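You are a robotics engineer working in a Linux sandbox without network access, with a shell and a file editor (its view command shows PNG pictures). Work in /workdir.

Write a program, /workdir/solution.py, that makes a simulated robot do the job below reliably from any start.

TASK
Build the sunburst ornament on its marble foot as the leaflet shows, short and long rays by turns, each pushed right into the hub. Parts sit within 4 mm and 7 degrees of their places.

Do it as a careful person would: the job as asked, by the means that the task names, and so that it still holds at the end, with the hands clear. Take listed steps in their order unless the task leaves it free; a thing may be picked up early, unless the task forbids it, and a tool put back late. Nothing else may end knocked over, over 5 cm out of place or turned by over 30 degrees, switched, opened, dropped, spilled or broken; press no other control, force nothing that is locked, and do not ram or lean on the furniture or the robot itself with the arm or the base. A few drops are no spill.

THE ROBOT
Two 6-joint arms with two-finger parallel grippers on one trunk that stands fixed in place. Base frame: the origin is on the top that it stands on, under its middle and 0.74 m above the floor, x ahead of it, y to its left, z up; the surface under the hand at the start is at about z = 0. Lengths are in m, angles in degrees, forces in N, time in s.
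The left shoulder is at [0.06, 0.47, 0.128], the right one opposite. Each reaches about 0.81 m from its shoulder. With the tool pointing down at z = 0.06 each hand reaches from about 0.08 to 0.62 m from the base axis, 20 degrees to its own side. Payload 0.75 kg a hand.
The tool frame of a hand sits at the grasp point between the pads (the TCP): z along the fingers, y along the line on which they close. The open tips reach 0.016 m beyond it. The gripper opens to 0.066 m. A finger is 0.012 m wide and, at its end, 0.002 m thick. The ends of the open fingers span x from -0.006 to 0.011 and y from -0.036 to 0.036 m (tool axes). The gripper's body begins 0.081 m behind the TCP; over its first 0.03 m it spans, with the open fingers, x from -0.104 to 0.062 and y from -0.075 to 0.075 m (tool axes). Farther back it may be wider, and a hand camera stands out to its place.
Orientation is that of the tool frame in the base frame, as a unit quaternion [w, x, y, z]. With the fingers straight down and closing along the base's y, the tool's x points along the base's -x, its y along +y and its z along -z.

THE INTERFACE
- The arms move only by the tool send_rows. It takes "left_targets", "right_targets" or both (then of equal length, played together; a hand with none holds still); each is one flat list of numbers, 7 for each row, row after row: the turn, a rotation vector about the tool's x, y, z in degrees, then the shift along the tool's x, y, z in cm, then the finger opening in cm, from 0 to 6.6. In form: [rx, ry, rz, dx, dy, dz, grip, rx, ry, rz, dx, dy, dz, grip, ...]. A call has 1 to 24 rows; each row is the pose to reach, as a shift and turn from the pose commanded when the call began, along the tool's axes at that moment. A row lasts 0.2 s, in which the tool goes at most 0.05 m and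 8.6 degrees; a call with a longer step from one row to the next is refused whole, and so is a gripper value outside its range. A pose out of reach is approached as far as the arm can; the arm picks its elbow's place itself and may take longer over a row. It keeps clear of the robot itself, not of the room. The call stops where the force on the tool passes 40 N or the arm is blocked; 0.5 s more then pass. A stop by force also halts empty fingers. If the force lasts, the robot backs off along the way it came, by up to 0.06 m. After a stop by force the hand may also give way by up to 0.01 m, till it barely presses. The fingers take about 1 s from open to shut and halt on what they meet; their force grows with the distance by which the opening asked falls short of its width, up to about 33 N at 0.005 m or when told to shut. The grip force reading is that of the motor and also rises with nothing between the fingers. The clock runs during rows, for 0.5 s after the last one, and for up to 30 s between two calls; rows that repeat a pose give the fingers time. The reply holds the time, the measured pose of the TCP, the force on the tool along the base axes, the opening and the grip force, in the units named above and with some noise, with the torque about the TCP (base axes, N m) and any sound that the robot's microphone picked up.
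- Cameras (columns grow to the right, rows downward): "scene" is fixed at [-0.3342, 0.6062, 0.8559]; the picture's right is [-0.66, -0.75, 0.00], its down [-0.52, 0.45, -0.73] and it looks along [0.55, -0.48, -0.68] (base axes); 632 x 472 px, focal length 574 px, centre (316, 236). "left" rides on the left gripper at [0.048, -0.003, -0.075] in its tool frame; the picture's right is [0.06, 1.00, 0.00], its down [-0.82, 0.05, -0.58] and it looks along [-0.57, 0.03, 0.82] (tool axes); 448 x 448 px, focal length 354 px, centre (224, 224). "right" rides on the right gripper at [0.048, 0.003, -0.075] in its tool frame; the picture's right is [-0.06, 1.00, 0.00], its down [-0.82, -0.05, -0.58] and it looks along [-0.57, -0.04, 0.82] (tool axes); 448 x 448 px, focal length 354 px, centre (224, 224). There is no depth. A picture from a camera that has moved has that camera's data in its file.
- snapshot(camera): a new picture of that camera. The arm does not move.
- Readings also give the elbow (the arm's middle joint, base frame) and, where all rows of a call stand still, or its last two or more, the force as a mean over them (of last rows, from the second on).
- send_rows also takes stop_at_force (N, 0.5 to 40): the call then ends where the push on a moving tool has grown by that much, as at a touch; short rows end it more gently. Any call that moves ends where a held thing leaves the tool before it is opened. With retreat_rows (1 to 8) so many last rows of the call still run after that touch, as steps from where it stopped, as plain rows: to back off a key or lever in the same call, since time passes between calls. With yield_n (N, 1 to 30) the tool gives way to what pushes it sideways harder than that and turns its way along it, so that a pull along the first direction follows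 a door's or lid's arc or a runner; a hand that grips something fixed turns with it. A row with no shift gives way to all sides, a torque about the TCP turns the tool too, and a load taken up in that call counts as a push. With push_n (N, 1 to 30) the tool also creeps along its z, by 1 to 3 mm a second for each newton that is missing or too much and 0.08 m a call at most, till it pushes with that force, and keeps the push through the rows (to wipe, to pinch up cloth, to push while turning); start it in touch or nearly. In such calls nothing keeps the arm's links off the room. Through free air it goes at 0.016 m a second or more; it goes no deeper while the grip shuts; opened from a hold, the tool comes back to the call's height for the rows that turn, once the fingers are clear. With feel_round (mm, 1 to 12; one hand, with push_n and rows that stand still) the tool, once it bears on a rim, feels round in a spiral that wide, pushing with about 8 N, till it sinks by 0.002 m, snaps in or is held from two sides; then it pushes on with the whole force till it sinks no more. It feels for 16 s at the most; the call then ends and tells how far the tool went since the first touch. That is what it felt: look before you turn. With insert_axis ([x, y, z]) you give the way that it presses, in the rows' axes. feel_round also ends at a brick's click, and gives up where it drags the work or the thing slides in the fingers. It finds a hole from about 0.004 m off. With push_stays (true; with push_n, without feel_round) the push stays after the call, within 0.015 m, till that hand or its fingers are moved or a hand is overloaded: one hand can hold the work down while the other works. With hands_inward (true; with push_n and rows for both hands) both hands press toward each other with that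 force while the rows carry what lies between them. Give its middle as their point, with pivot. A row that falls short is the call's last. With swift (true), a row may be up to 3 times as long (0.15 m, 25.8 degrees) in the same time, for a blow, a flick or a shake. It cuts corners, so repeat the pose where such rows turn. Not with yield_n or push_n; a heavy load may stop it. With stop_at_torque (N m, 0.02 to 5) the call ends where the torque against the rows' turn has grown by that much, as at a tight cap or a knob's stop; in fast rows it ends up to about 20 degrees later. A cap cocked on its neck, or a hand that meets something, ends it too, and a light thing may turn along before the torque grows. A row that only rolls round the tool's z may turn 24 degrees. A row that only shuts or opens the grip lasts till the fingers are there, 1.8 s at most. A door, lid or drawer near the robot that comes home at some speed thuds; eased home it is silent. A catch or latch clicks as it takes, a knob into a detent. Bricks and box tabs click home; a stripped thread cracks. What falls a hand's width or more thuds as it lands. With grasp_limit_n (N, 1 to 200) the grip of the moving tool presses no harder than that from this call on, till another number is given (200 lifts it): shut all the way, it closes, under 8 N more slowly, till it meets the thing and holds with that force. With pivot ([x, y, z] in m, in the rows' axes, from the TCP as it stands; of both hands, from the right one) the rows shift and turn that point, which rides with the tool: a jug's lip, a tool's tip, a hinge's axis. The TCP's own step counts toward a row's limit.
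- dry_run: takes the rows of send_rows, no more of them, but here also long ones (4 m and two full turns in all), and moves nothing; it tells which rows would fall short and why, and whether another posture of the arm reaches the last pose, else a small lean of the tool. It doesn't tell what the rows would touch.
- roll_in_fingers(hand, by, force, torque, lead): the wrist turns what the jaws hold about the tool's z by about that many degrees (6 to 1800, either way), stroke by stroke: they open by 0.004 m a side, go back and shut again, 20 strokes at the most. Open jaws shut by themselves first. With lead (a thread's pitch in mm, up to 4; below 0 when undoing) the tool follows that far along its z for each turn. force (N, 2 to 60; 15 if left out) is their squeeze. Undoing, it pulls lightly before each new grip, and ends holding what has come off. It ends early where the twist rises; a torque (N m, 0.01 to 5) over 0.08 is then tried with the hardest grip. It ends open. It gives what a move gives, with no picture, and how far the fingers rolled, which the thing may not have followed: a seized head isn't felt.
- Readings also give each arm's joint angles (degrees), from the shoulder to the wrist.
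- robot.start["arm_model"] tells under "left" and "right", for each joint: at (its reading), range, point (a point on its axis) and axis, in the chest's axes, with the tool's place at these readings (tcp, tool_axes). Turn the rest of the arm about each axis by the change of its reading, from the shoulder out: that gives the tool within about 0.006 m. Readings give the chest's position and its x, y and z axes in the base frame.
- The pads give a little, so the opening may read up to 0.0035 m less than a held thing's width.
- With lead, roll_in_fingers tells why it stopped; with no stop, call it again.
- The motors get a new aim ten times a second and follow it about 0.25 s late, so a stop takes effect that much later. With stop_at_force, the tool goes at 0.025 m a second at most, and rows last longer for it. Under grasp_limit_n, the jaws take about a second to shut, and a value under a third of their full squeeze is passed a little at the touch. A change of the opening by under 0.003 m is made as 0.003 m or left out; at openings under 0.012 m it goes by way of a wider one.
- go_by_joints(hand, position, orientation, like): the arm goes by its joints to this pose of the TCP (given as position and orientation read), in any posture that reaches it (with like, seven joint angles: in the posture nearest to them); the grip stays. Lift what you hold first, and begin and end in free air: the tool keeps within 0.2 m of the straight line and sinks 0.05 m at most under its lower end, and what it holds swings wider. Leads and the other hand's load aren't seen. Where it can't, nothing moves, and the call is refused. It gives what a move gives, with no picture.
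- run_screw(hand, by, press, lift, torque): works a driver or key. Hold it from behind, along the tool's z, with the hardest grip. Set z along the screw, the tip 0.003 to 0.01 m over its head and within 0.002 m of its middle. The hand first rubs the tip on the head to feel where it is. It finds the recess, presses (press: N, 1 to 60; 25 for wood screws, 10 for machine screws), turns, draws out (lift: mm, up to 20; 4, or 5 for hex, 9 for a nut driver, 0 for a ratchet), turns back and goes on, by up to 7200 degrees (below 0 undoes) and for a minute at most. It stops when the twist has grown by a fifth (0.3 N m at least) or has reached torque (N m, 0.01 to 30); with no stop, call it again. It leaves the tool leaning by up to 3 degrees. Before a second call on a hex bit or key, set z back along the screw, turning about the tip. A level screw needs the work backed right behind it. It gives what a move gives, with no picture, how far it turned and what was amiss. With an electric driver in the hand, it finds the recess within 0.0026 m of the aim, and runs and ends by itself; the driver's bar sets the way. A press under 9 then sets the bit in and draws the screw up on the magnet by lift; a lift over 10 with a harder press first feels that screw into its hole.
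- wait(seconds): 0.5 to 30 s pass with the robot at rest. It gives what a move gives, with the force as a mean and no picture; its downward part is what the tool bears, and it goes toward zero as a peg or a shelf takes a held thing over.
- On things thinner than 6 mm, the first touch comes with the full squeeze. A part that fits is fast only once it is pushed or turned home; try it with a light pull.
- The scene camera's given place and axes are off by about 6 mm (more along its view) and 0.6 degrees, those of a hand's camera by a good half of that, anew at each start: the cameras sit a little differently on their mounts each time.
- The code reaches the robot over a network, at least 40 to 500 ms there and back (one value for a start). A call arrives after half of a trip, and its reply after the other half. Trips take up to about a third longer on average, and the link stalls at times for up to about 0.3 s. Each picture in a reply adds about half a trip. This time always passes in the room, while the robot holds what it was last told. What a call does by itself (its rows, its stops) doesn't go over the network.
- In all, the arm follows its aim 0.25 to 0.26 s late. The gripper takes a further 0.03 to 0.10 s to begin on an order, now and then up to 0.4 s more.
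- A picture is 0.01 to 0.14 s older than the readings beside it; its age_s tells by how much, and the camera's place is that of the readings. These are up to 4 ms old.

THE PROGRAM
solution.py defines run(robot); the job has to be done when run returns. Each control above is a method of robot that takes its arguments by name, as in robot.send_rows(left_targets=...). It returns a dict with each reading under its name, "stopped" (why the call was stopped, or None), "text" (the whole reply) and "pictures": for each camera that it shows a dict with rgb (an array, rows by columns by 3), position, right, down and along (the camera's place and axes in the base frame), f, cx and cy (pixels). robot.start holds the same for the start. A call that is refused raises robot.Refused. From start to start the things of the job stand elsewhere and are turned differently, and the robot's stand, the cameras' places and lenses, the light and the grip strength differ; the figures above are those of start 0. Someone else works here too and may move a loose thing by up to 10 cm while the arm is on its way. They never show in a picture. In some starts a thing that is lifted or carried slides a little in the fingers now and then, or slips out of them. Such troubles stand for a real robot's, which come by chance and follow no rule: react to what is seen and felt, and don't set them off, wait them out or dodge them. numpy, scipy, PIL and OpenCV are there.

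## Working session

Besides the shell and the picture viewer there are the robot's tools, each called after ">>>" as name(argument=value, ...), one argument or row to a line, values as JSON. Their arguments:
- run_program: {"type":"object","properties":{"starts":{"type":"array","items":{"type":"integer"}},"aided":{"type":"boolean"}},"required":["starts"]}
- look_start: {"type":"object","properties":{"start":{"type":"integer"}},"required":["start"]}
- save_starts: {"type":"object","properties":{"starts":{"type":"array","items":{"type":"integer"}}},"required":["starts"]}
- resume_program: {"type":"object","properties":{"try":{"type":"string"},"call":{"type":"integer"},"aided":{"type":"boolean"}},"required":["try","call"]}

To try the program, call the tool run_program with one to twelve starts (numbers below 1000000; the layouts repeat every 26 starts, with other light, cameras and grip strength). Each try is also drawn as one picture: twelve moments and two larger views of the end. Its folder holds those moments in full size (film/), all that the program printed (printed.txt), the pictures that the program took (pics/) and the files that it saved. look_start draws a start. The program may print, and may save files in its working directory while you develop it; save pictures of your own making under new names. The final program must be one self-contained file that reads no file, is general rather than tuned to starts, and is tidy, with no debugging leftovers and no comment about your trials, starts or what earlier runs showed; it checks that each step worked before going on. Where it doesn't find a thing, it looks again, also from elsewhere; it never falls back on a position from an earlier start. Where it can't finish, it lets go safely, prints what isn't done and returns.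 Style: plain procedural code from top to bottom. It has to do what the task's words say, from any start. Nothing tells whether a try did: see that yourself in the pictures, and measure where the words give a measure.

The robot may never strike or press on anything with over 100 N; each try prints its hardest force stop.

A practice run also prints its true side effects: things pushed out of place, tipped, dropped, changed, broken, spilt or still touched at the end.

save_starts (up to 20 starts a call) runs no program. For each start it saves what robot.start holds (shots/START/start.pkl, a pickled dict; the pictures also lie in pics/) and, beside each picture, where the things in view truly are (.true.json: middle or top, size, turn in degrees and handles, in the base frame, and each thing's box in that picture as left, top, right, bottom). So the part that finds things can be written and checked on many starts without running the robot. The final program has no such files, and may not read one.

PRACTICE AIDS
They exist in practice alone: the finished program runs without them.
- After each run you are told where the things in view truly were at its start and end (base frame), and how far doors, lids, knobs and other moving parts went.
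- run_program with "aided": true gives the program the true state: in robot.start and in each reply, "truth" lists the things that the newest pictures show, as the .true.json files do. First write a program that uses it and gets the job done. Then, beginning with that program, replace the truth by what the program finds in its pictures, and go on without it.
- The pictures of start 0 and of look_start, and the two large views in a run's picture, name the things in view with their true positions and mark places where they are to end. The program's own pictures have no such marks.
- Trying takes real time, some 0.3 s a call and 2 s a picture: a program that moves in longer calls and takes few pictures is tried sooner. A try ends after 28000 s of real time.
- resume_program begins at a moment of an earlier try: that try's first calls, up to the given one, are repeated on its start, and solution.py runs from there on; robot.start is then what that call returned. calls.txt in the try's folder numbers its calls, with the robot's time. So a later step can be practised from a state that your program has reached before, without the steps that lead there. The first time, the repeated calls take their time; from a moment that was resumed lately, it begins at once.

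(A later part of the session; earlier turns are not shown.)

View /workdir/tmp/m.png

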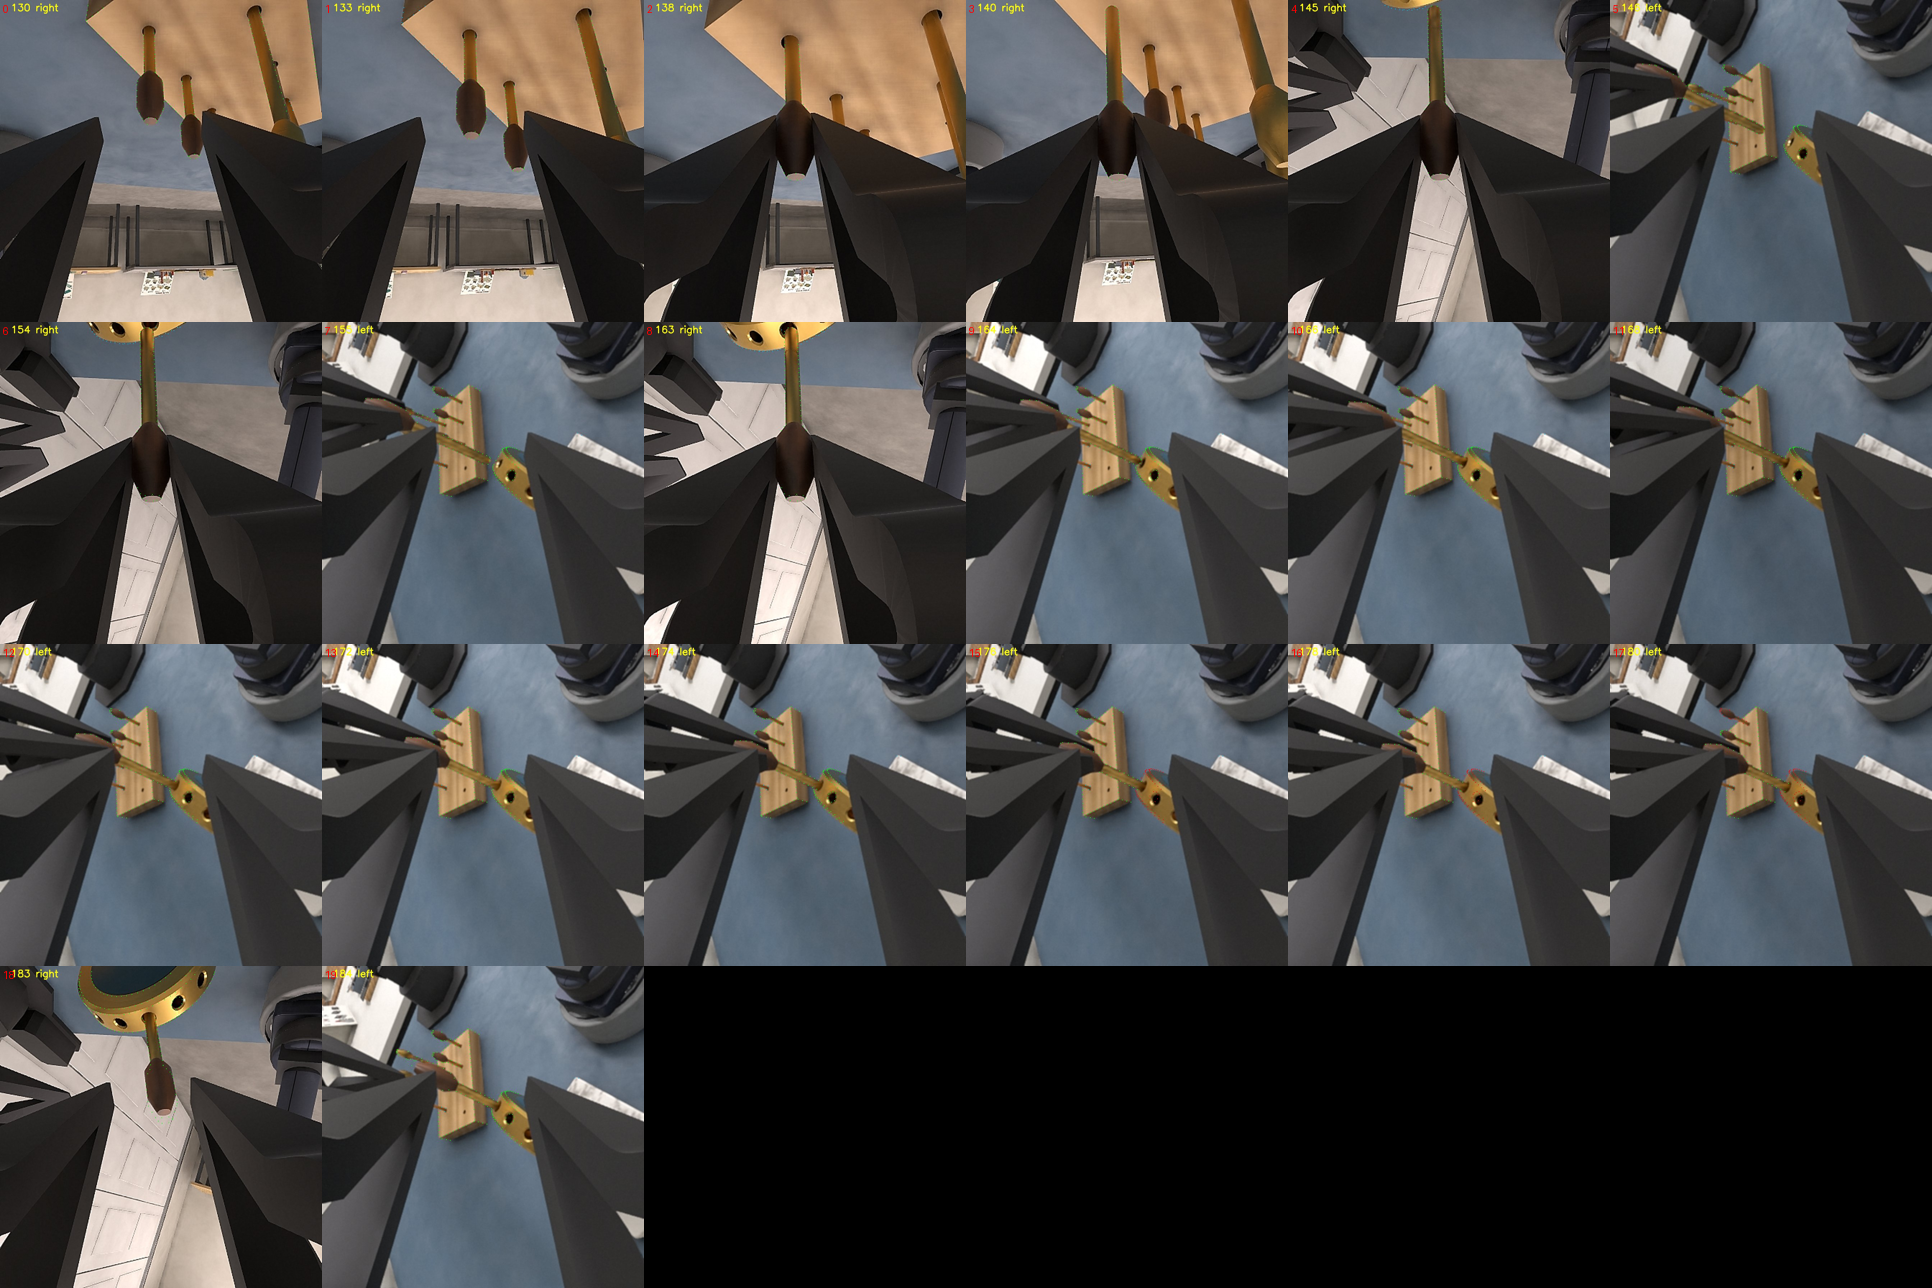

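```bash
cd /workdir && ls && wc -l src/* && cat build.sh && cat src/p1_shapes.py
```

```text
__pycache__
build.sh
pics
runs
shots
solution.py
src
start0
tmp
  109 src/dev.py
  357 src/p1_shapes.py
  387 src/p2_vision.py
  304 src/p3_motion.py
  196 src/p4_task.py
 1353 total
#!/bin/bash
# build.sh [final | extra.py]
cd /workdir
cat src/p*.py > solution.py
if [ "$1" != final ]; then cat src/dev.py $1 >> solution.py; fi
python3 -m py_compile solution.py && wc -l solution.py
"""Builds the sunburst ornament: two beads and the hub on the foot's post, then the rays.

The hand cameras fit the parts' known outlines; the same fits calibrate both arms as the
job goes on. Every move is planned in joint space against a model of the bench.
"""
from types import SimpleNamespace

import cv2
import numpy as np
from scipy.sparse.csgraph import dijkstra
from scipy.spatial import ConvexHull
from scipy.spatial.transform import Rotation

MM, DEG = 0.001, np.pi / 180
X, Y, Z = np.eye(3)
HANDS = ("left", "right")
SIDE = {"left": 1, "right": -1}
OTHER = {"left": "right", "right": "left"}
rng = np.random.default_rng(0)


class Failed(Exception):
    """A step did not work; the message says which."""


# ---------------------------------------------------------------- poses (4 x 4, stackable)

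def shift(offset):
    offset = np.asarray(offset, float)
    pose = np.tile(np.eye(4), offset.shape[:-1] + (1, 1))
    pose[..., :3, 3] = offset
    return pose


def turn(axis, angle):
    """A turn about the x, y or z axis (0, 1, 2)."""
    pose = np.tile(np.eye(4), np.shape(angle) + (1, 1))
    i, j = (axis + 1) % 3, (axis + 2) % 3
    pose[..., i, i] = pose[..., j, j] = np.cos(angle)
    pose[..., j, i] = np.sin(angle)
    pose[..., i, j] = -np.sin(angle)
    return pose


def inverse(pose):
    out = pose.copy()
    out[..., :3, :3] = np.swapaxes(pose[..., :3, :3], -1, -2)
    out[..., :3, 3:] = -out[..., :3, :3] @ pose[..., :3, 3:]
    return out


def carry(pose, points):
    return points @ np.swapaxes(pose[..., :3, :3], -1, -2) + pose[..., None, :3, 3]


def from_twist(twist):
    """The pose for a rotation vector followed by a shift."""
    pose = shift(twist[..., 3:])
    pose[..., :3, :3] = Rotation.from_rotvec(twist[..., :3]).as_matrix()
    return pose


def to_twist(pose):
    return np.concatenate([Rotation.from_matrix(pose[..., :3, :3]).as_rotvec(), pose[..., :3, 3]], -1)


def adjoint(pose):
    """Takes a small twist from the pose's own axes to its parent's."""
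    rot = pose[:3, :3]
    return np.block([[rot, np.zeros((3, 3))], [np.cross(pose[:3, 3], rot.T).T, rot]])


def unit(v):
    return v / (np.linalg.norm(v, axis=-1, keepdims=True) + 1e-12)


def aimed(origin, z_axis, x_hint):
    """Poses at origin with the given z axis, and x as near to the hint as can be."""
    z_axis = unit(z_axis)
    y_axis = unit(np.cross(z_axis, x_hint))
    pose = shift(origin)
    pose[..., :3, :3] = np.stack([np.cross(y_axis, z_axis), y_axis, z_axis], -1)
    return pose


# ---------------------------------------------------------------- the arms

UPPER_ARM, FOREARM, WRIST_TO_TCP = np.array([0.0596, 0, 0.3]), 0.3, 0.1997
JOINT_AXES = (2, 1, 1, 0, 1, 0)
SHOULDER = {hand: shift([0.06, 0.47 * SIDE[hand], 0.128]) for hand in HANDS}
CAMERA = {hand: turn(2, -3.465 * DEG * SIDE[hand]) @ shift([0.048, 0, -0.075])
          @ turn(1, -35.13 * DEG) @ turn(2, 90 * DEG) for hand in HANDS}
# The robot stops its first joint short of its own base; the wrist is kept bent one way.
JOINT_LOW = {"left": np.array([-76.2, -48, 40, -170, 14, -170]) * DEG,
             "right": np.array([-60, -48, 40, -170, 14, -170]) * DEG}
JOINT_HIGH = {"left": np.array([60, 67, 172, 170, 122, 170]) * DEG,
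              "right": np.array([76.2, 67, 172, 170, 122, 170]) * DEG}


def link_poses(shoulder, q):
    """The pose after each of the six joints, and last the tool's."""
    offsets = (0 * X, 0 * X, UPPER_ARM, FOREARM * X, 0 * X, 0 * X)
    angles = q - 90 * DEG * np.eye(6)[2]
    poses = [shoulder]
    for k in range(6):
        poses.append(poses[-1] @ shift(offsets[k]) @ turn(JOINT_AXES[k], angles[..., k]))
    return poses[1:] + [poses[-1] @ shift(WRIST_TO_TCP * X) @ turn(1, 90 * DEG)]


def joint_angles(shoulder, tool):
    """The joint angles that give these tool poses, NaN where they are too far away."""
    tool = inverse(shoulder) @ tool
    x, y, z = np.moveaxis(tool[..., :3, 3] - WRIST_TO_TCP * tool[..., :3, 2], -1, 0)
    out, upper = np.hypot(x, y), np.linalg.norm(UPPER_ARM)
    far = np.hypot(out, z)
    cosine = (upper ** 2 + far ** 2 - FOREARM ** 2) / (2 * upper * far)
    rise = np.arctan2(z, out) + np.arccos(np.where(np.abs(cosine) < 1, cosine, np.nan))
    waist, lean = np.arctan2(y, x), np.arctan2(UPPER_ARM[2], UPPER_ARM[0]) - rise
    pitch = -np.arctan2(z - upper * np.sin(rise), out - upper * np.cos(rise))
    wrist = inverse(turn(2, waist) @ turn(1, pitch)) @ tool @ turn(1, -90 * DEG)
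    return np.stack([waist, lean, pitch - lean + 90 * DEG,
                     np.arctan2(wrist[..., 1, 0], -wrist[..., 2, 0]),
                     np.arccos(np.clip(wrist[..., 0, 0], -1, 1)),
                     np.arctan2(wrist[..., 0, 1], wrist[..., 0, 2])], -1)


def joint_twists(shoulder, q):
    """Columns: the twist of the tool, in its own axes, for each joint."""
    poses = link_poses(shoulder, q)
    return np.stack([adjoint(inverse(poses[6]) @ poses[k])[:, JOINT_AXES[k]] for k in range(6)], 1)


# ---------------------------------------------------------------- solids and outlines

def solid(points):
    """A convex body as its bounding planes, with a ball that holds it."""
    planes = np.unique(ConvexHull(points).equations.round(6), axis=0)
    centre = (points.min(0) + points.max(0)) / 2
    return planes, centre, np.linalg.norm(points - centre, axis=1).max()


def placed(pose, body):
    planes, centre, reach = body
    return planes @ inverse(pose), pose[:3, :3] @ centre + pose[:3, 3], reach


def corners(low, high):
    return np.array([[x, y, z] for x in (low[0], high[0]) for y in (low[1], high[1]) for z in (low[2], high[2])])


def spun(profile, sides=12):
    """Points of a profile of (radius, height) turned about z."""
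    angles = np.arange(sides) * 2 * np.pi / sides
    return np.array([[r * np.cos(a), r * np.sin(a), z] for r, z in profile for a in angles])


def balls_along(start, end, radius):
    """A row of balls (x, y, z, radius) that covers a rod."""
    count = 1 + int(np.ceil(np.linalg.norm(np.subtract(end, start)) / (1.1 * radius)))
    return np.column_stack([np.linspace(start, end, count), np.full(count, radius)])


def edge(start, end, step, weight):
    """Outline rows (point, direction, weight) along a straight edge."""
    count = max(1, int(np.linalg.norm(end - start) / step))
    along = (np.arange(count)[:, None] + 0.5) / count
    return np.column_stack([start + along * (end - start), np.tile([*unit(end - start), weight], (count, 1))])


def ring(radius, height, step, weight=1.0):
    count = max(10, int(2 * np.pi * radius / step))
    angles = np.arange(count) * 2 * np.pi / count
    cos, sin, one = np.cos(angles), np.sin(angles), np.ones(count)
    return np.column_stack([radius * cos, radius * sin, height * one, -sin, cos, 0 * one, weight * one])


def moved(pose, rows):
    return np.column_stack([carry(pose, rows[:, :3]), rows[:, 3:6] @ pose[:3, :3].T, rows[:, 6]])


def box_outline(eye, box, step, crease=0.3):
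    """The edges of a box that show from the eye, without the shaded ones at its bottom."""
    facing = [eye < box[0], eye > box[1]]
    rows = [np.zeros((0, 7))]
    for a, i, j in np.ndindex(3, 2, 2):
        b, c = (a + 1) % 3, (a + 2) % 3
        start, end = box[0].copy(), box[1].copy()
        start[[b, c]] = end[[b, c]] = box[i, b], box[j, c]
        faces = int(facing[i][b]) + int(facing[j][c])
        if faces and end[2] > box[0, 2]:
            rows.append(edge(start, end, step, 1.0 if faces == 1 else crease))
    return np.vstack(rows)


def spun_outline(eye, profile, step, crease=0.3):
    """The outline of a convex profile turned about z."""
    normals = unit(np.diff(profile, axis=0)[:, ::-1] * [1, -1])
    off_axis, bearing = np.hypot(*eye[:2]) + 1e-9, np.arctan2(eye[1], eye[0])
    rows = [np.zeros((0, 7))]
    for k in range(1, len(normals)):
        circle = ring(*profile[k], step)
        outward = circle[:, :2] @ eye[:2] / profile[k, 0] - profile[k, 0]
        faces = sum(n[0] * outward + n[1] * (eye[2] - profile[k, 1]) > 0 for n in normals[k - 1:k + 1])
        sharp = normals[k - 1] @ normals[k] < 0.75
        circle[:, 6] = (faces == 1) + (faces == 2) * sharp * crease
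        rows.append(circle)
    for (r0, z0), (r1, z1), normal in zip(profile, profile[1:], normals):
        cosine = (r0 - normal[1] * (eye[2] - z0) / normal[0]) / off_axis if normal[0] > 0.05 else 2
        for side in (-1, 1) if abs(cosine) < 1 else ():
            out = turn(2, bearing + side * np.arccos(cosine))[:3, 0]
            rows.append(edge(r0 * out + z0 * Z, r1 * out + z1 * Z, step, 1.0))
    return np.vstack(rows)


# ---------------------------------------------------------------- the kit

FOOT_BOX = np.array([[-70, -45, 2], [70, 45, 31.6]]) * MM
POST_BOX = np.array([[-4, -3, 31.6], [4, 3, 103.6]]) * MM
POST_TOP, FOOT_TOP = 105 * MM, 32 * MM
BLOCKS = {"hub holder": np.array([[-45, -40, 0], [45, 40, 22.1]]) * MM,
          "ray holder": np.array([[-90.2, -50.2, 0], [90.2, 50.2, 28.5]]) * MM}
BEADS = {"large bead": (19.2 * MM, 15.9 * MM), "small bead": (14 * MM, 10.6 * MM)}  # radius, half height
BORE = 5.4 * MM
HUB_RADIUS, HUB_HALF, HUB_FLAT, HUB_GLASS = 42 * MM, 9 * MM, 40 * MM, 31.4 * MM
HUB_PROFILE = np.array([[0, -9], [40, -9], [42, -7], [42, 7], [40, 9], [0, 9]]) * MM
HUB_ON_HOLDER = shift([0, 0, 62.5 * MM])
SOCKET_PITCH, SOCKET_RADIUS, SOCKET_DEPTH = 24 * DEG, 3.35 * MM, 15 * MM
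RAY_LENGTH = {"short ray": 80 * MM, "long ray": 115 * MM}
RAY_RADIUS, HEAD_LENGTH = 2.9 * MM, 28.7 * MM
HEAD_PROFILE = np.array([[2.9, -28.7], [6.4, -22], [6.4, -8], [3, 0], [0, 0]]) * MM
RAY_SLOTS = {"short ray": [np.array([x, -26, 8.8]) * MM for x in (-66, -22, 22, 66)],
             "long ray": [np.array([x, 26, 8.8]) * MM for x in (-44, 0, 44)]}
LEAFLET_FACE = np.array([[-210, -97, 0], [210, -97, 0], [210, 53, 265], [-210, 53, 265]]) * MM


def kind_of(name):
    return name.rstrip(" 0123456789")


def shaft_profile(kind):
    neck = RAY_LENGTH[kind] - HEAD_LENGTH
    return np.array([[0, 0], [RAY_RADIUS - 0.8 * MM, 0], [RAY_RADIUS, 0.8 * MM], [RAY_RADIUS, neck]])


def outline(kind, eye):
    """The edges that a thing shows to an eye, both in its own axes. A ray's origin is its tip."""
    step = 0.009 * max(np.linalg.norm(eye), 0.1)
    if kind == "foot":
        rows = [box_outline(eye, FOOT_BOX, step), box_outline(eye, POST_BOX, step, 0)]
    elif kind in BLOCKS:
        rows = [box_outline(eye, BLOCKS[kind], step)]
    elif kind == "leaflet":
        rows = [edge(LEAFLET_FACE[k - 1], LEAFLET_FACE[k], 2 * step, 1.0) for k in range(4)]
    elif kind in BEADS:
        radius, half = BEADS[kind]
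        far = np.linalg.norm(eye)
        rim = ring(radius * np.sqrt(1 - (radius / far) ** 2), radius ** 2 / far, step)
        rim = moved(aimed(0 * Z, eye, np.array([0.6, 0.7, 0.4])), rim)
        rows = [rim[np.abs(rim[:, 2]) < half - MM]]
        if abs(eye[2]) > half + 0.2 * far:
            rows.append(ring(BORE, np.sign(eye[2]) * half, 0.6 * step))
    elif kind == "hub":
        upright = turn(0, 90 * DEG)
        rim = moved(upright, spun_outline(eye @ upright[:3, :3], HUB_PROFILE, step, 0.15))
        rows = [rim[rim[:, 2] > 3 * MM - HUB_FLAT]]
        if abs(eye[1]) > 0.3 * np.linalg.norm(eye):
            rows.append(moved(upright, ring(HUB_GLASS, -np.sign(eye[1]) * (HUB_HALF + 0.2 * MM), step)))
        for socket in turn(1, np.arange(-3, 4) * SOCKET_PITCH):
            if unit(eye - HUB_RADIUS * socket[:3, 2]) @ socket[:3, 2] > 0.7:
                rows.append(moved(socket, ring(SOCKET_RADIUS, HUB_RADIUS - MM, 0.7 * step)))
    else:
        rows = [spun_outline(eye, HEAD_PROFILE + [0, RAY_LENGTH[kind]], step),
                spun_outline(eye, shaft_profile(kind), step, 0)]
    rows = np.vstack(rows)
    return rows[rows[:, 6] > 0]


def bead_profile(radius, half):
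    return [(np.sqrt(radius ** 2 - z ** 2), z) for z in np.linspace(-half, half, 5)]


def hub_points():
    points = carry(turn(0, 90 * DEG), spun(HUB_PROFILE[1:-1], 24))
    return np.maximum(points, [-1, -1, -HUB_FLAT])


SOLIDS = {
    "foot": [solid(corners(*FOOT_BOX)), solid(corners(POST_BOX[0], POST_BOX[1] + 1.4 * MM * Z))],
    "hub holder": [solid(corners(*BLOCKS["hub holder"])), solid(corners([-0.004, -0.003, 0], [0.004, 0.003, 0.038]))],
    "ray holder": [solid(corners(*BLOCKS["ray holder"]))],
    "leaflet": [solid(np.vstack([LEAFLET_FACE, LEAFLET_FACE[:2] * [1, -1, 1]]))],
    "hub": [solid(hub_points())],
    **{kind: [solid(spun(bead_profile(*BEADS[kind])))] for kind in BEADS},
    **{kind: [solid(spun(HEAD_PROFILE[:-1] + [0, length], 8)), solid(spun(shaft_profile(kind)[1:], 8))]
       for kind, length in RAY_LENGTH.items()},
}
BALLS = {
    "hub": np.vstack([balls_along(0.033 * out, -0.033 * out, HUB_HALF + MM)
                      for out in turn(1, np.arange(8) * np.pi / 8)[:, :3, 0]]),
    **{kind: np.array([[0, 0, 0, BEADS[kind][0]]]) for kind in BEADS},
    **{kind: np.vstack([balls_along(0.004 * Z, (length - HEAD_LENGTH) * Z, 0.004),
                        balls_along((length - 0.022) * Z, (length - 0.007) * Z, 0.007)])
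       for kind, length in RAY_LENGTH.items()},
}


# ---------------------------------------------------------------- the robot's shape

PAD_X = 3 * MM  # the fingers' middle lies this far along the tool's x
FINGER_LEVELS = np.array([[17, 4.8, 1.5], [-48, 29, 21], [-72, 21, 22]]) * MM  # z, half width, thickness
HAND_BOXES = np.array([[[-20, -76, -98], [38, 76, -72]], [[-38, -20, -135], [16, 20, -85]],
                       [[-115, -23, -138], [-60, 23, -94]], [[-62, -15, -133], [-38, 15, -112]]]) * MM
CAMERA_BALL = np.array([[55, 0, -82, 12]]) * MM
HAND_BODIES = [solid(corners(*box)) for box in HAND_BOXES] + [solid(corners([0.04, -0.012, -0.094], [0.067, 0.012, -0.07]))]
LINKS = [(1, (0, 0, 0), (0, 0, 0.3), 0.04), (2, (0, 0, 0), (0.3, 0, 0), 0.04),  # joint, from, to, radius
         (4, (-0.02, 0, 0), (0.085, 0, 0), 0.04)]


def finger_points(opening, side):
    return np.array([[PAD_X + across * half, side * (opening / 2 + out * thick), z]
                     for z, half, thick in FINGER_LEVELS for across in (-1, 1) for out in (0, 1)])


def hand_balls(opening):
    """Balls that fill the gripper, in tool axes; those of its body are a little too large."""
    rows = [CAMERA_BALL + [0, 0, 0, 2 * MM], balls_along([-0.011, 0, -0.115], [0, 0, -0.2], 0.034)]
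    rows += [balls_along([x, -0.066, -0.085], [x, 0.066, -0.085], 0.018) for x in (-0.009, 0.009, 0.027)]
    rows += [balls_along([-0.098, y, -0.111], [-0.05, y, -0.125], 0.022) for y in (-0.008, 0.008)]
    for z in np.array([15.5, 13, 10, 6, 1, -5, -13, -23, -35, -48, -62]) * MM:
        half, thick = (np.interp(-z, -FINGER_LEVELS[:, 0], FINGER_LEVELS[:, k]) for k in (1, 2))
        radius = max(0.58 * thick, 1.6 * MM)
        for y in np.array([-1, 1]) * (opening + thick) / 2:
            count = int(np.ceil(min(half / radius, 3))) + 1
            rows.append([[PAD_X + x, y, z, radius] for x in np.linspace(-1, 1, count) * (half - 0.8 * radius)])
    return np.vstack(rows)


def rod(start, end, radius):
    length = np.linalg.norm(np.subtract(end, start))
    pose = aimed(np.array(start), np.subtract(end, start), np.array([0.3, 0.9, 0.1]))
    sides = [[np.cos(a), np.sin(a), 0, -0.95 * radius] for a in np.arange(8) * np.pi / 4]
    planes = np.array(sides + [[0, 0, -1, 0], [0, 0, 1, -length]])
    return placed(pose, (planes, length / 2 * Z, np.hypot(length / 2, radius)))


def fixtures():
    """The bench top, the mast between the arms and the arms' bases."""
    bodies = [solid(corners([-1, -1, -0.1], [1, 1, -0.003])), rod([0, 0, 0], [0, 0, 0.1], 0.052),
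              rod([-0.01, 0, 0.1], [-0.15, 0, 0.6], 0.03)]
    for hand in HANDS:
        ground = shift(SHOULDER[hand][:3, 3] * [1, 1, 0])
        plate = np.vstack([spun([(0.11, 0), (0.11, 0.02), (0.062, 0.08)]), corners([-0.2, -0.055, 0], [0, 0.055, 0.06])])
        bodies += [placed(ground, solid(plate)), placed(ground, solid(spun([(0.075, 0), (0.075, 0.16)])))]
    return bodies


FIXTURES = fixtures()
```

```bash
cd /workdir && cat src/p2_vision.py
```

```text
# ---------------------------------------------------------------- what is known
# Every frame has a pose in its parent's axes (the bench, a hand or another thing) and six rows
# in one shared covariance. The rows of a hand are the errors of its six joint readings.

RAYS = [f"{kind} {k}" for kind in RAY_SLOTS for k in range(len(RAY_SLOTS[kind]))]
THINGS = ["foot", *BLOCKS, "leaflet", *BEADS, "hub", *RAYS]
FRAMES = [*HANDS, "left base", "right base", "left camera", "right camera", *THINGS]
ROWS = {name: slice(6 * k, 6 * k + 6) for k, name in enumerate(FRAMES)}
covariance = np.zeros((6 * len(FRAMES), 6 * len(FRAMES)))
poses, parents = {}, {}
arms = {hand: SimpleNamespace(error=np.zeros(6)) for hand in HANDS}


def spread(tilt, yaw, across, along):
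    """A covariance from degrees about x and y, about z, and millimetres across and along z."""
    return np.diag(np.array([tilt * DEG, tilt * DEG, yaw * DEG, across * MM, across * MM, along * MM]) ** 2)


def doubt_afresh(name, block):
    covariance[ROWS[name]] = covariance[:, ROWS[name]] = 0
    covariance[ROWS[name], ROWS[name]] = block


def doubt_more(name, block):
    covariance[ROWS[name], ROWS[name]] += block


def note(name, parent, pose, block):
    poses[name], parents[name] = pose, parent
    doubt_afresh(name, block)


def doubt_arms():
    for hand in HANDS:
        doubt_afresh(hand, np.diag(np.array([0.8, 0.8, 0.8, 2.2, 2.2, 2.2]) * DEG) ** 2)
        doubt_afresh(hand + " base", spread(0.25, 0.25, 3, 1.5))
        doubt_afresh(hand + " camera", spread(0.35, 0.35, 1.2, 3))


def joints(hand):
    """The true joint angles."""
    return arms[hand].read + arms[hand].error


def tool_at(hand, q):
    return link_poses(poses[hand + " base"], q)[6]


def where(name):
    if name is None:
        return np.eye(4)
    return tool_at(name, joints(name)) if name in HANDS else where(parents[name]) @ poses[name]


def leverage(name):
    """How a frame moves, in its own axes, with each row of the covariance."""
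    if name is None:
        return np.zeros((6, len(covariance)))
    parent = name + " base" if name in HANDS else parents[name]
    rows = adjoint(inverse(where(name)) @ where(parent)) @ leverage(parent)
    rows[:, ROWS[name]] += joint_twists(where(parent), joints(name)) if name in HANDS else np.eye(6)
    return rows


def relative(name, other):
    """The pose of one frame in the axes of another, and its leverage."""
    pose = inverse(where(other)) @ where(name)
    return pose, leverage(name) - adjoint(inverse(pose)) @ leverage(other)


def hand_over(name, parent):
    """Lets a thing ride with another parent from now on."""
    pose, rows = relative(name, parent)
    change = np.eye(len(covariance))
    change[ROWS[name]] = rows
    covariance[:] = change @ covariance @ change.T
    poses[name], parents[name] = pose, parent


def learn(rows, misfit, noise):
    """A Kalman update with a measurement that is linear in the rows."""
    gain = np.linalg.solve(rows @ covariance @ rows.T + noise, rows @ covariance).T
    keep = np.eye(len(covariance)) - gain @ rows
    covariance[:] = keep @ covariance @ keep.T + gain @ noise @ gain.T
    step = gain @ misfit
    for hand in HANDS:
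        arms[hand].error = arms[hand].error + step[ROWS[hand]]
    for name in poses:
        poses[name] = poses[name] @ from_twist(step[ROWS[name]])


def rides_on(name, parent):
    return name is not None and (name == parent or rides_on(parents.get(name), parent))


def thing_bodies(names):
    return [placed(where(name), body) for name in names for body in SOLIDS[kind_of(name)]]


def finger_bodies(hand):
    return [placed(where(hand), solid(finger_points(arms[hand].opening, side))) for side in (-1, 1)]


def arm_bodies(hand):
    frames = link_poses(poses[hand + " base"], joints(hand))
    links = [rod(carry(frames[k], np.array([start]))[0], carry(frames[k], np.array([end]))[0], radius)
             for k, start, end, radius in LINKS]
    return links + [placed(frames[6], body) for body in HAND_BODIES] + finger_bodies(hand)


def found_things():
    return [name for name in THINGS if name in poses]


def in_the_way(hand, names):
    """The bodies that may hide these things from a hand's camera, but for that hand's fingers."""
    return FIXTURES[1:] + arm_bodies(OTHER[hand]) + thing_bodies(n for n in found_things() if n not in names)


# ---------------------------------------------------------------- seeing

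def hidden(eye, points, bodies, margin):
    """Which points lie behind or in one of the bodies, these grown by the margin."""
    out = np.zeros(len(points), bool)
    middle = points.mean(0)
    size, sight_line = np.linalg.norm(points - middle, axis=1).max() + abs(margin), middle - eye
    for planes, centre, extent in bodies:
        share = min(max((centre - eye) @ sight_line / (sight_line @ sight_line), 0), 1)
        if np.linalg.norm(centre - eye - share * sight_line) > extent + size:
            continue
        at_eye = planes[:, :3] @ eye + planes[:, 3] - margin
        at_point = points @ planes[:, :3].T + planes[:, 3] - margin
        crossing = at_eye / (at_eye - at_point + 1e-12)
        enters = np.where(at_eye > 0, np.where(at_point < 0, crossing, 2), 0).max(1)
        leaves = np.where((at_eye <= 0) & (at_point > 0), crossing, 1).min(1)
        out |= enters < leaves
    return out


def pixels(picture, points):
    return points[..., :2] / np.maximum(points[..., 2:], 1e-3) * picture.focal + picture.centre


def in_frame(picture, spots, border):
    return (np.abs(spots - picture.centre) < picture.centre - border).all(-1)


def showing(picture, kind, pose, camera, bodies):
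    """The outline rows that show of a thing at this pose in the camera's axes, and their share."""
    eye = inverse(pose)[:3, 3]
    rows = outline(kind, eye)
    rows[:, 6] *= np.linalg.norm(np.cross(rows[:, 3:6], unit(rows[:, :3] - eye)), axis=1) + 0.01
    points = carry(pose, rows[:, :3])
    seen = in_frame(picture, pixels(picture, points), 6) & ~hidden(camera[:3, 3], carry(camera, points), bodies, MM)
    if len(SOLIDS[kind]) > 1:
        seen &= ~hidden(eye, rows[:, :3], SOLIDS[kind], -0.4 * MM)
    return rows[seen], rows[seen, 6].sum() / rows[:, 6].sum()


def edge_geometry(picture, pose, rows):
    """Pixels of outline rows, their normals, and how far a twist of the thing moves them that way."""
    points, directions = carry(pose, rows[:, :3]), rows[:, 3:6] @ pose[:3, :3].T
    spots = pixels(picture, points)
    normals = unit(pixels(picture, points + 1e-4 * directions) - spots)[:, ::-1] * [1, -1]
    inward = -(normals * points[:, :2]).sum(1) / points[:, 2]
    pull = np.column_stack([normals, inward]) * picture.focal / points[:, 2:] @ pose[:3, :3]
    return spots, normals, np.hstack([np.cross(rows[:, :3], pull), pull])


def edge_strengths(picture, spots, normals, reach):
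    """Along each normal, every half pixel: how clearly (0 to 1) an edge runs across it."""
    steps = np.arange(-2 * reach - 1, 2 * reach + 2) / 2
    grid = (spots[:, None] + steps[:, None] * normals[:, None]).astype(np.float32)
    aside = (normals[:, None, ::-1] * [1, -1]).astype(np.float32)
    lines = [cv2.remap(picture.smooth, grid + k * aside, None, cv2.INTER_LINEAR, borderMode=cv2.BORDER_REPLICATE)
             for k in (-1.2, 0, 1.2)]
    mean = sum(lines) / 3
    across = np.linalg.norm(mean[:, 2:] - mean[:, :-2], axis=2)
    along = np.linalg.norm(lines[2] - lines[0], axis=2)[:, 1:-1] / 2.4
    clear = across ** 2 / (across ** 2 + picture.grain ** 2 + 2 * along ** 2)
    peaks = (across[:, 1:-1] >= across[:, :-2]) & (across[:, 1:-1] > across[:, 2:])
    bend = np.minimum(across[:, :-2] - 2 * across[:, 1:-1] + across[:, 2:], -1e-6)
    places = steps[2:-2] + 0.25 * np.clip((across[:, :-2] - across[:, 2:]) / bend, -2, 2)
    rank = across / (across + 0.3 * cv2.dilate(across, np.ones((1, 13))) + 1e-6) * 1.3
    return places, peaks * (clear * rank)[:, 1:-1]


def best_guesses(picture, pose, rows, prior):
    """A few unlike twists within the prior that put the outline on edges."""
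    spots, normals, moves = edge_geometry(picture, pose, rows)
    sway = np.sqrt(np.einsum("ij,jk,ik->i", moves, prior, moves).mean())
    if sway < 0.6:
        return [np.zeros(6)]
    reach = int(min(3 * sway + 4, 60))
    _, strengths = edge_strengths(picture, spots, normals, reach)
    root = np.linalg.cholesky(prior + 1e-14 * np.eye(6))
    tries = rng.normal(size=(1500, 6))
    for blur in np.geomspace(max(sway / 3, 0.8), 0.8, 4):
        field = cv2.GaussianBlur(strengths.astype(np.float32), (0, 1), 2 * blur) * 5 * blur
        offsets = tries @ (moves @ root).T
        columns = np.clip(np.rint(2 * offsets).astype(int) + 2 * reach - 1, 0, field.shape[1] - 1)
        scores = np.tanh(field)[np.arange(len(rows)), columns] @ rows[:, 6] / rows[:, 6].sum()
        scores -= 0.004 * (tries ** 2).sum(1)
        leaders = []
        while len(leaders) < 6 and scores.max() > -9:
            leaders.append(tries[scores.argmax()])
            scores[np.abs(offsets - offsets[scores.argmax()]).mean(1) < blur] = -9
        local = np.linalg.inv(np.eye(6) + (moves @ root).T @ (moves @ root) / len(rows) / (0.5 * blur) ** 2)
        tries = np.vstack([leaders, *(rng.multivariate_normal(k, local, 200) for k in leaders)])
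    return [root @ k for k in leaders[:3]]


def settle(picture, start, twist, rows, prior):
    """Draws the outline onto the nearest edges: the twist, its weight and the share on edges."""
    stiffness = np.linalg.inv(prior + 1e-14 * np.eye(6))
    for slack in (1.5, 1.0, 0.7, 0.5):
        spots, normals, moves = edge_geometry(picture, start @ from_twist(twist), rows)
        places, strengths = edge_strengths(picture, spots, normals, 4)
        merit = strengths / (1 + (places / slack) ** 2 / 2) ** 2
        pick = np.arange(len(rows)), merit.argmax(1)
        weights = rows[:, 6] * merit[pick]
        worth = weights * min(0.3, 16 / rows[:, 6].sum()) / 0.3 ** 2
        weight = moves.T * worth @ moves
        pull = moves.T * worth @ places[pick]
        measured = weight @ twist + pull
        twist = np.linalg.solve(weight + stiffness, measured)
    return SimpleNamespace(twist=twist, weight=weight, measured=measured,
                           support=weights.sum() / rows[:, 6].sum(), strain=twist @ stiffness @ twist)


def fit(picture, name, prior):
    """The best fit of a thing's outline within the prior; None if too little of it should show."""
    camera, kind = where(picture.hand + " camera"), kind_of(name)
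    start, bodies = inverse(camera) @ where(name), in_the_way(picture.hand, [name]) + finger_bodies(picture.hand)
    rows, share = showing(picture, kind, start, camera, bodies)
    if len(rows) < 12 or share < 0.2:
        return None
    fits = []
    for guess in best_guesses(picture, start, rows, prior):
        rows, share = showing(picture, kind, start @ from_twist(guess), camera, bodies)
        if len(rows) >= 12:
            fits.append(settle(picture, start, guess, rows, prior))
    return max(fits, key=lambda one: one.support - 0.004 * one.strain, default=None)


def model_noise(picture, name):
    """What no fit gets rid of: the readings' noise, and distance judged from a size."""
    eye = inverse(relative(name, picture.hand + " camera")[0])[:3, 3]
    far, noise = np.linalg.norm(eye), spread(0.6, 0.6, 3, 2) if name == "leaflet" else spread(0.08, 0.08, 0.08, 0.08)
    depth = far * (0.1 * MM + 0.15 * far / picture.focal) / SOLIDS[kind_of(name)][0][2]
    noise[3:, 3:] += depth ** 2 * np.outer(unit(eye), unit(eye)) + (0.0004 * far) ** 2 * np.eye(3)
    return noise


def sight(picture, name, leeway=()):
    """Learns a thing's pose from a picture: True if seen, False if missed, None if it can't show.

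    Where the thing isn't as believed, it is sought within each further leeway in turn.
    """
    for extra in (np.zeros((6, 6)), *leeway):
        rows, noise = relative(name, picture.hand + " camera")[1], model_noise(picture, name)
        found = fit(picture, name, rows @ covariance @ rows.T + noise + extra)
        if found is None:
            return None
        if found.support > 0.42 and found.strain < 20:
            values, vectors = np.linalg.eigh(found.weight)
            roots = np.sqrt(np.maximum(values, 1e-3))
            whiten = roots[:, None] * vectors.T
            doubt_more(name, extra)
            learn(whiten @ rows, vectors.T @ found.measured / roots, np.eye(6) + whiten @ noise @ whiten.T)
            return True
    return False


def picture_from(hand, data):
    """Prepares a picture: edges are sought in the roots of its colours, things by their tint."""
    smooth = cv2.GaussianBlur(16 * np.sqrt(data["rgb"].astype(np.float32) + 10), (0, 0), 0.7)
    logs = np.log(cv2.GaussianBlur(data["rgb"].astype(np.float32), (0, 0), 1) + 8)
    warmth, light = logs[..., 0] - logs[..., 2], logs.mean(2)
    warmth -= np.percentile(warmth, 12)
    light -= np.median(light[warmth < 0.05])
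    tints = np.select([warmth < 0.17, (warmth > 0.55) & (light < -0.12), warmth > 0.55, light > -0.1],
                      [TABLE, BROWN, WOOD, PALE], DULL)
    grain = 1.5 + 2.5 * np.median(np.linalg.norm(np.diff(smooth, axis=0), axis=2))
    return SimpleNamespace(hand=hand, smooth=smooth, tints=tints, grain=grain, focal=data["f"],
                           centre=np.array([data["cx"], data["cy"]]) - 0.5)


TABLE, PALE, WOOD, BROWN, DULL, UNSEEN = range(6)
LOOKS = {  # how well each tint suits a thing's surface, and the bench around it
    "foot": [-1, 1, -0.5, -0.5, 0, 0], "leaflet": [-3, 1, 0, 0, 0.3, 0],
    "hub holder": [-1, -1, 1, 0.6, 0, 0], "ray holder": [-1, -1, 1, 0.6, 0, 0],
    "large bead": [-1, -0.3, 0.5, 1, 0.3, 0], "small bead": [-1, 1, -0.5, -0.5, 0.4, 0],
}
AROUND = [1, -0.2, -0.5, -0.3, 0, 0]


def marks(kind):
    """Points on a thing that stands on the bench and points just around it."""
    if kind in BEADS:
        radius = BEADS[kind][0]
        return ring(0.7 * radius, 0, 1)[:, :3], ring(1.3 * radius + 2 * MM, 0, 1)[:, :3]
    grid = np.array([(u, v) for u in np.linspace(-1, 1, 7) for v in np.linspace(-1, 1, 5)])
    border = grid[np.abs(grid).max(1) == 1]
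    if kind == "leaflet":
        low, high = LEAFLET_FACE[0], LEAFLET_FACE[2]
        before = [(u * high[0], low[1] - 0.01, 0) for u in np.linspace(-1, 1, 13)]
        beside = [(u * (high[0] + 0.012), low[1] + v, 1.77 * v) for u in (-1, 1) for v in (0, 0.02, 0.04)]
        return (low + high) / 2 + (high - low) * 0.47 * grid[:, [0, 1, 1]], np.array(before + beside)
    half = (FOOT_BOX if kind == "foot" else BLOCKS[kind])[1]
    return (np.column_stack([grid * (half[:2] - 4 * MM), np.full(len(grid), half[2])]),
            np.column_stack([border * (half[:2] + 14 * MM), np.full(len(border), half[2] / 2)]))


def likeness(picture, kind, stands):
    """How much the picture looks like this thing standing at each of these poses, 1 at best."""
    to_camera, total = inverse(where(picture.hand + " camera")) @ stands, []
    for points, merits in zip(marks(kind), (LOOKS[kind], AROUND)):
        spots = np.rint(pixels(picture, carry(to_camera, points))).astype(int)
        spots[~in_frame(picture, spots, 1)] = 0
        tints = picture.tints[spots[..., 1], spots[..., 0]]
        total.append(np.array(merits)[tints].mean(-1) / np.maximum(0.1 + 0.9 * (tints != UNSEEN).mean(-1), 0.5))
    return np.minimum(*total) * 0.6 + 0.2 * sum(total)


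def mask_fingers(picture):
    for side in (-1, 1):
        points = carry(inverse(poses[picture.hand + " camera"]), finger_points(arms[picture.hand].opening, side))
        hull = cv2.convexHull(np.clip(pixels(picture, points), -1e4, 1e4).astype(np.int32))
        picture.tints[cv2.fillConvexPoly(np.zeros(picture.tints.shape, np.uint8), hull, 1) > 0] = UNSEEN
    picture.tints[0, 0] = UNSEEN


def likely_stand(picture, kind):
    """The pose on the bench at which the picture looks most like this thing, and how much."""
    step, height = (0.005, BEADS[kind][1]) if kind in BEADS else (0.016, 0)
    xs, yaws = np.arange(-0.1, 0.46, step), np.arange(-170, 0, 180 if kind in BEADS else 15) * DEG
    if kind == "leaflet":
        xs, yaws = np.arange(0.28, 0.6, step), np.arange(-125, -45, 7) * DEG
    tries = np.stack(np.meshgrid(xs, np.arange(-0.55, 0.62, step), yaws), -1).reshape(-1, 3)
    to_camera = inverse(where(picture.hand + " camera"))
    tries = tries[in_frame(picture, pixels(picture, carry(to_camera, tries * [1, 1, 0])), -60)]
    if len(tries) == 0:
        return np.eye(4), 0
    for scale in (0.5, 0.25, 0):
        stands = shift(tries * [1, 1, 0] + height * Z) @ turn(2, tries[:, 2])
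        scores = likeness(picture, kind, stands)
        leaders = tries[np.argsort(-scores)[:10]]
        tries = (leaders + scale * rng.normal(size=(60, 10, 3)) * [step, step, 0.25]).reshape(-1, 3)
    return stands[scores.argmax()], scores.max()


def stand_upright(name, height):
    """Learns that a thing stands level on the bench."""
    pose = where(name)
    level = aimed(pose[:3, 3] * [1, 1, 0] + height * Z, Z, pose[:3, 0])
    learn(leverage(name)[[0, 1, 5]], to_twist(inverse(pose) @ level)[[0, 1, 5]], np.diag([0.001, 0.001, 1e-4]) ** 2)


def remembered():
    return dict(poses), dict(parents), covariance.copy(), [arms[hand].error for hand in HANDS]


def recall(memory):
    for now, then in zip((poses, parents), memory):
        now.clear()
        now.update(then)
    covariance[:] = memory[2]
    for hand, error in zip(HANDS, memory[3]):
        arms[hand].error = error


def discover(picture, name):
    """Seeks a thing that stands anywhere on the bench in this picture."""
    stand, score = likely_stand(picture, name)
    if score < 0.5:
        return False
    memory, camera = remembered(), picture.hand + " camera"
    note(name, camera, inverse(where(camera)) @ stand, spread(2, 5, 15 if name == "leaflet" else 7, 5))
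    if sight(picture, name):
        hand_over(name, None)
        stand_upright(name, stand[2, 3])
        return True
    recall(memory)
    return False
```

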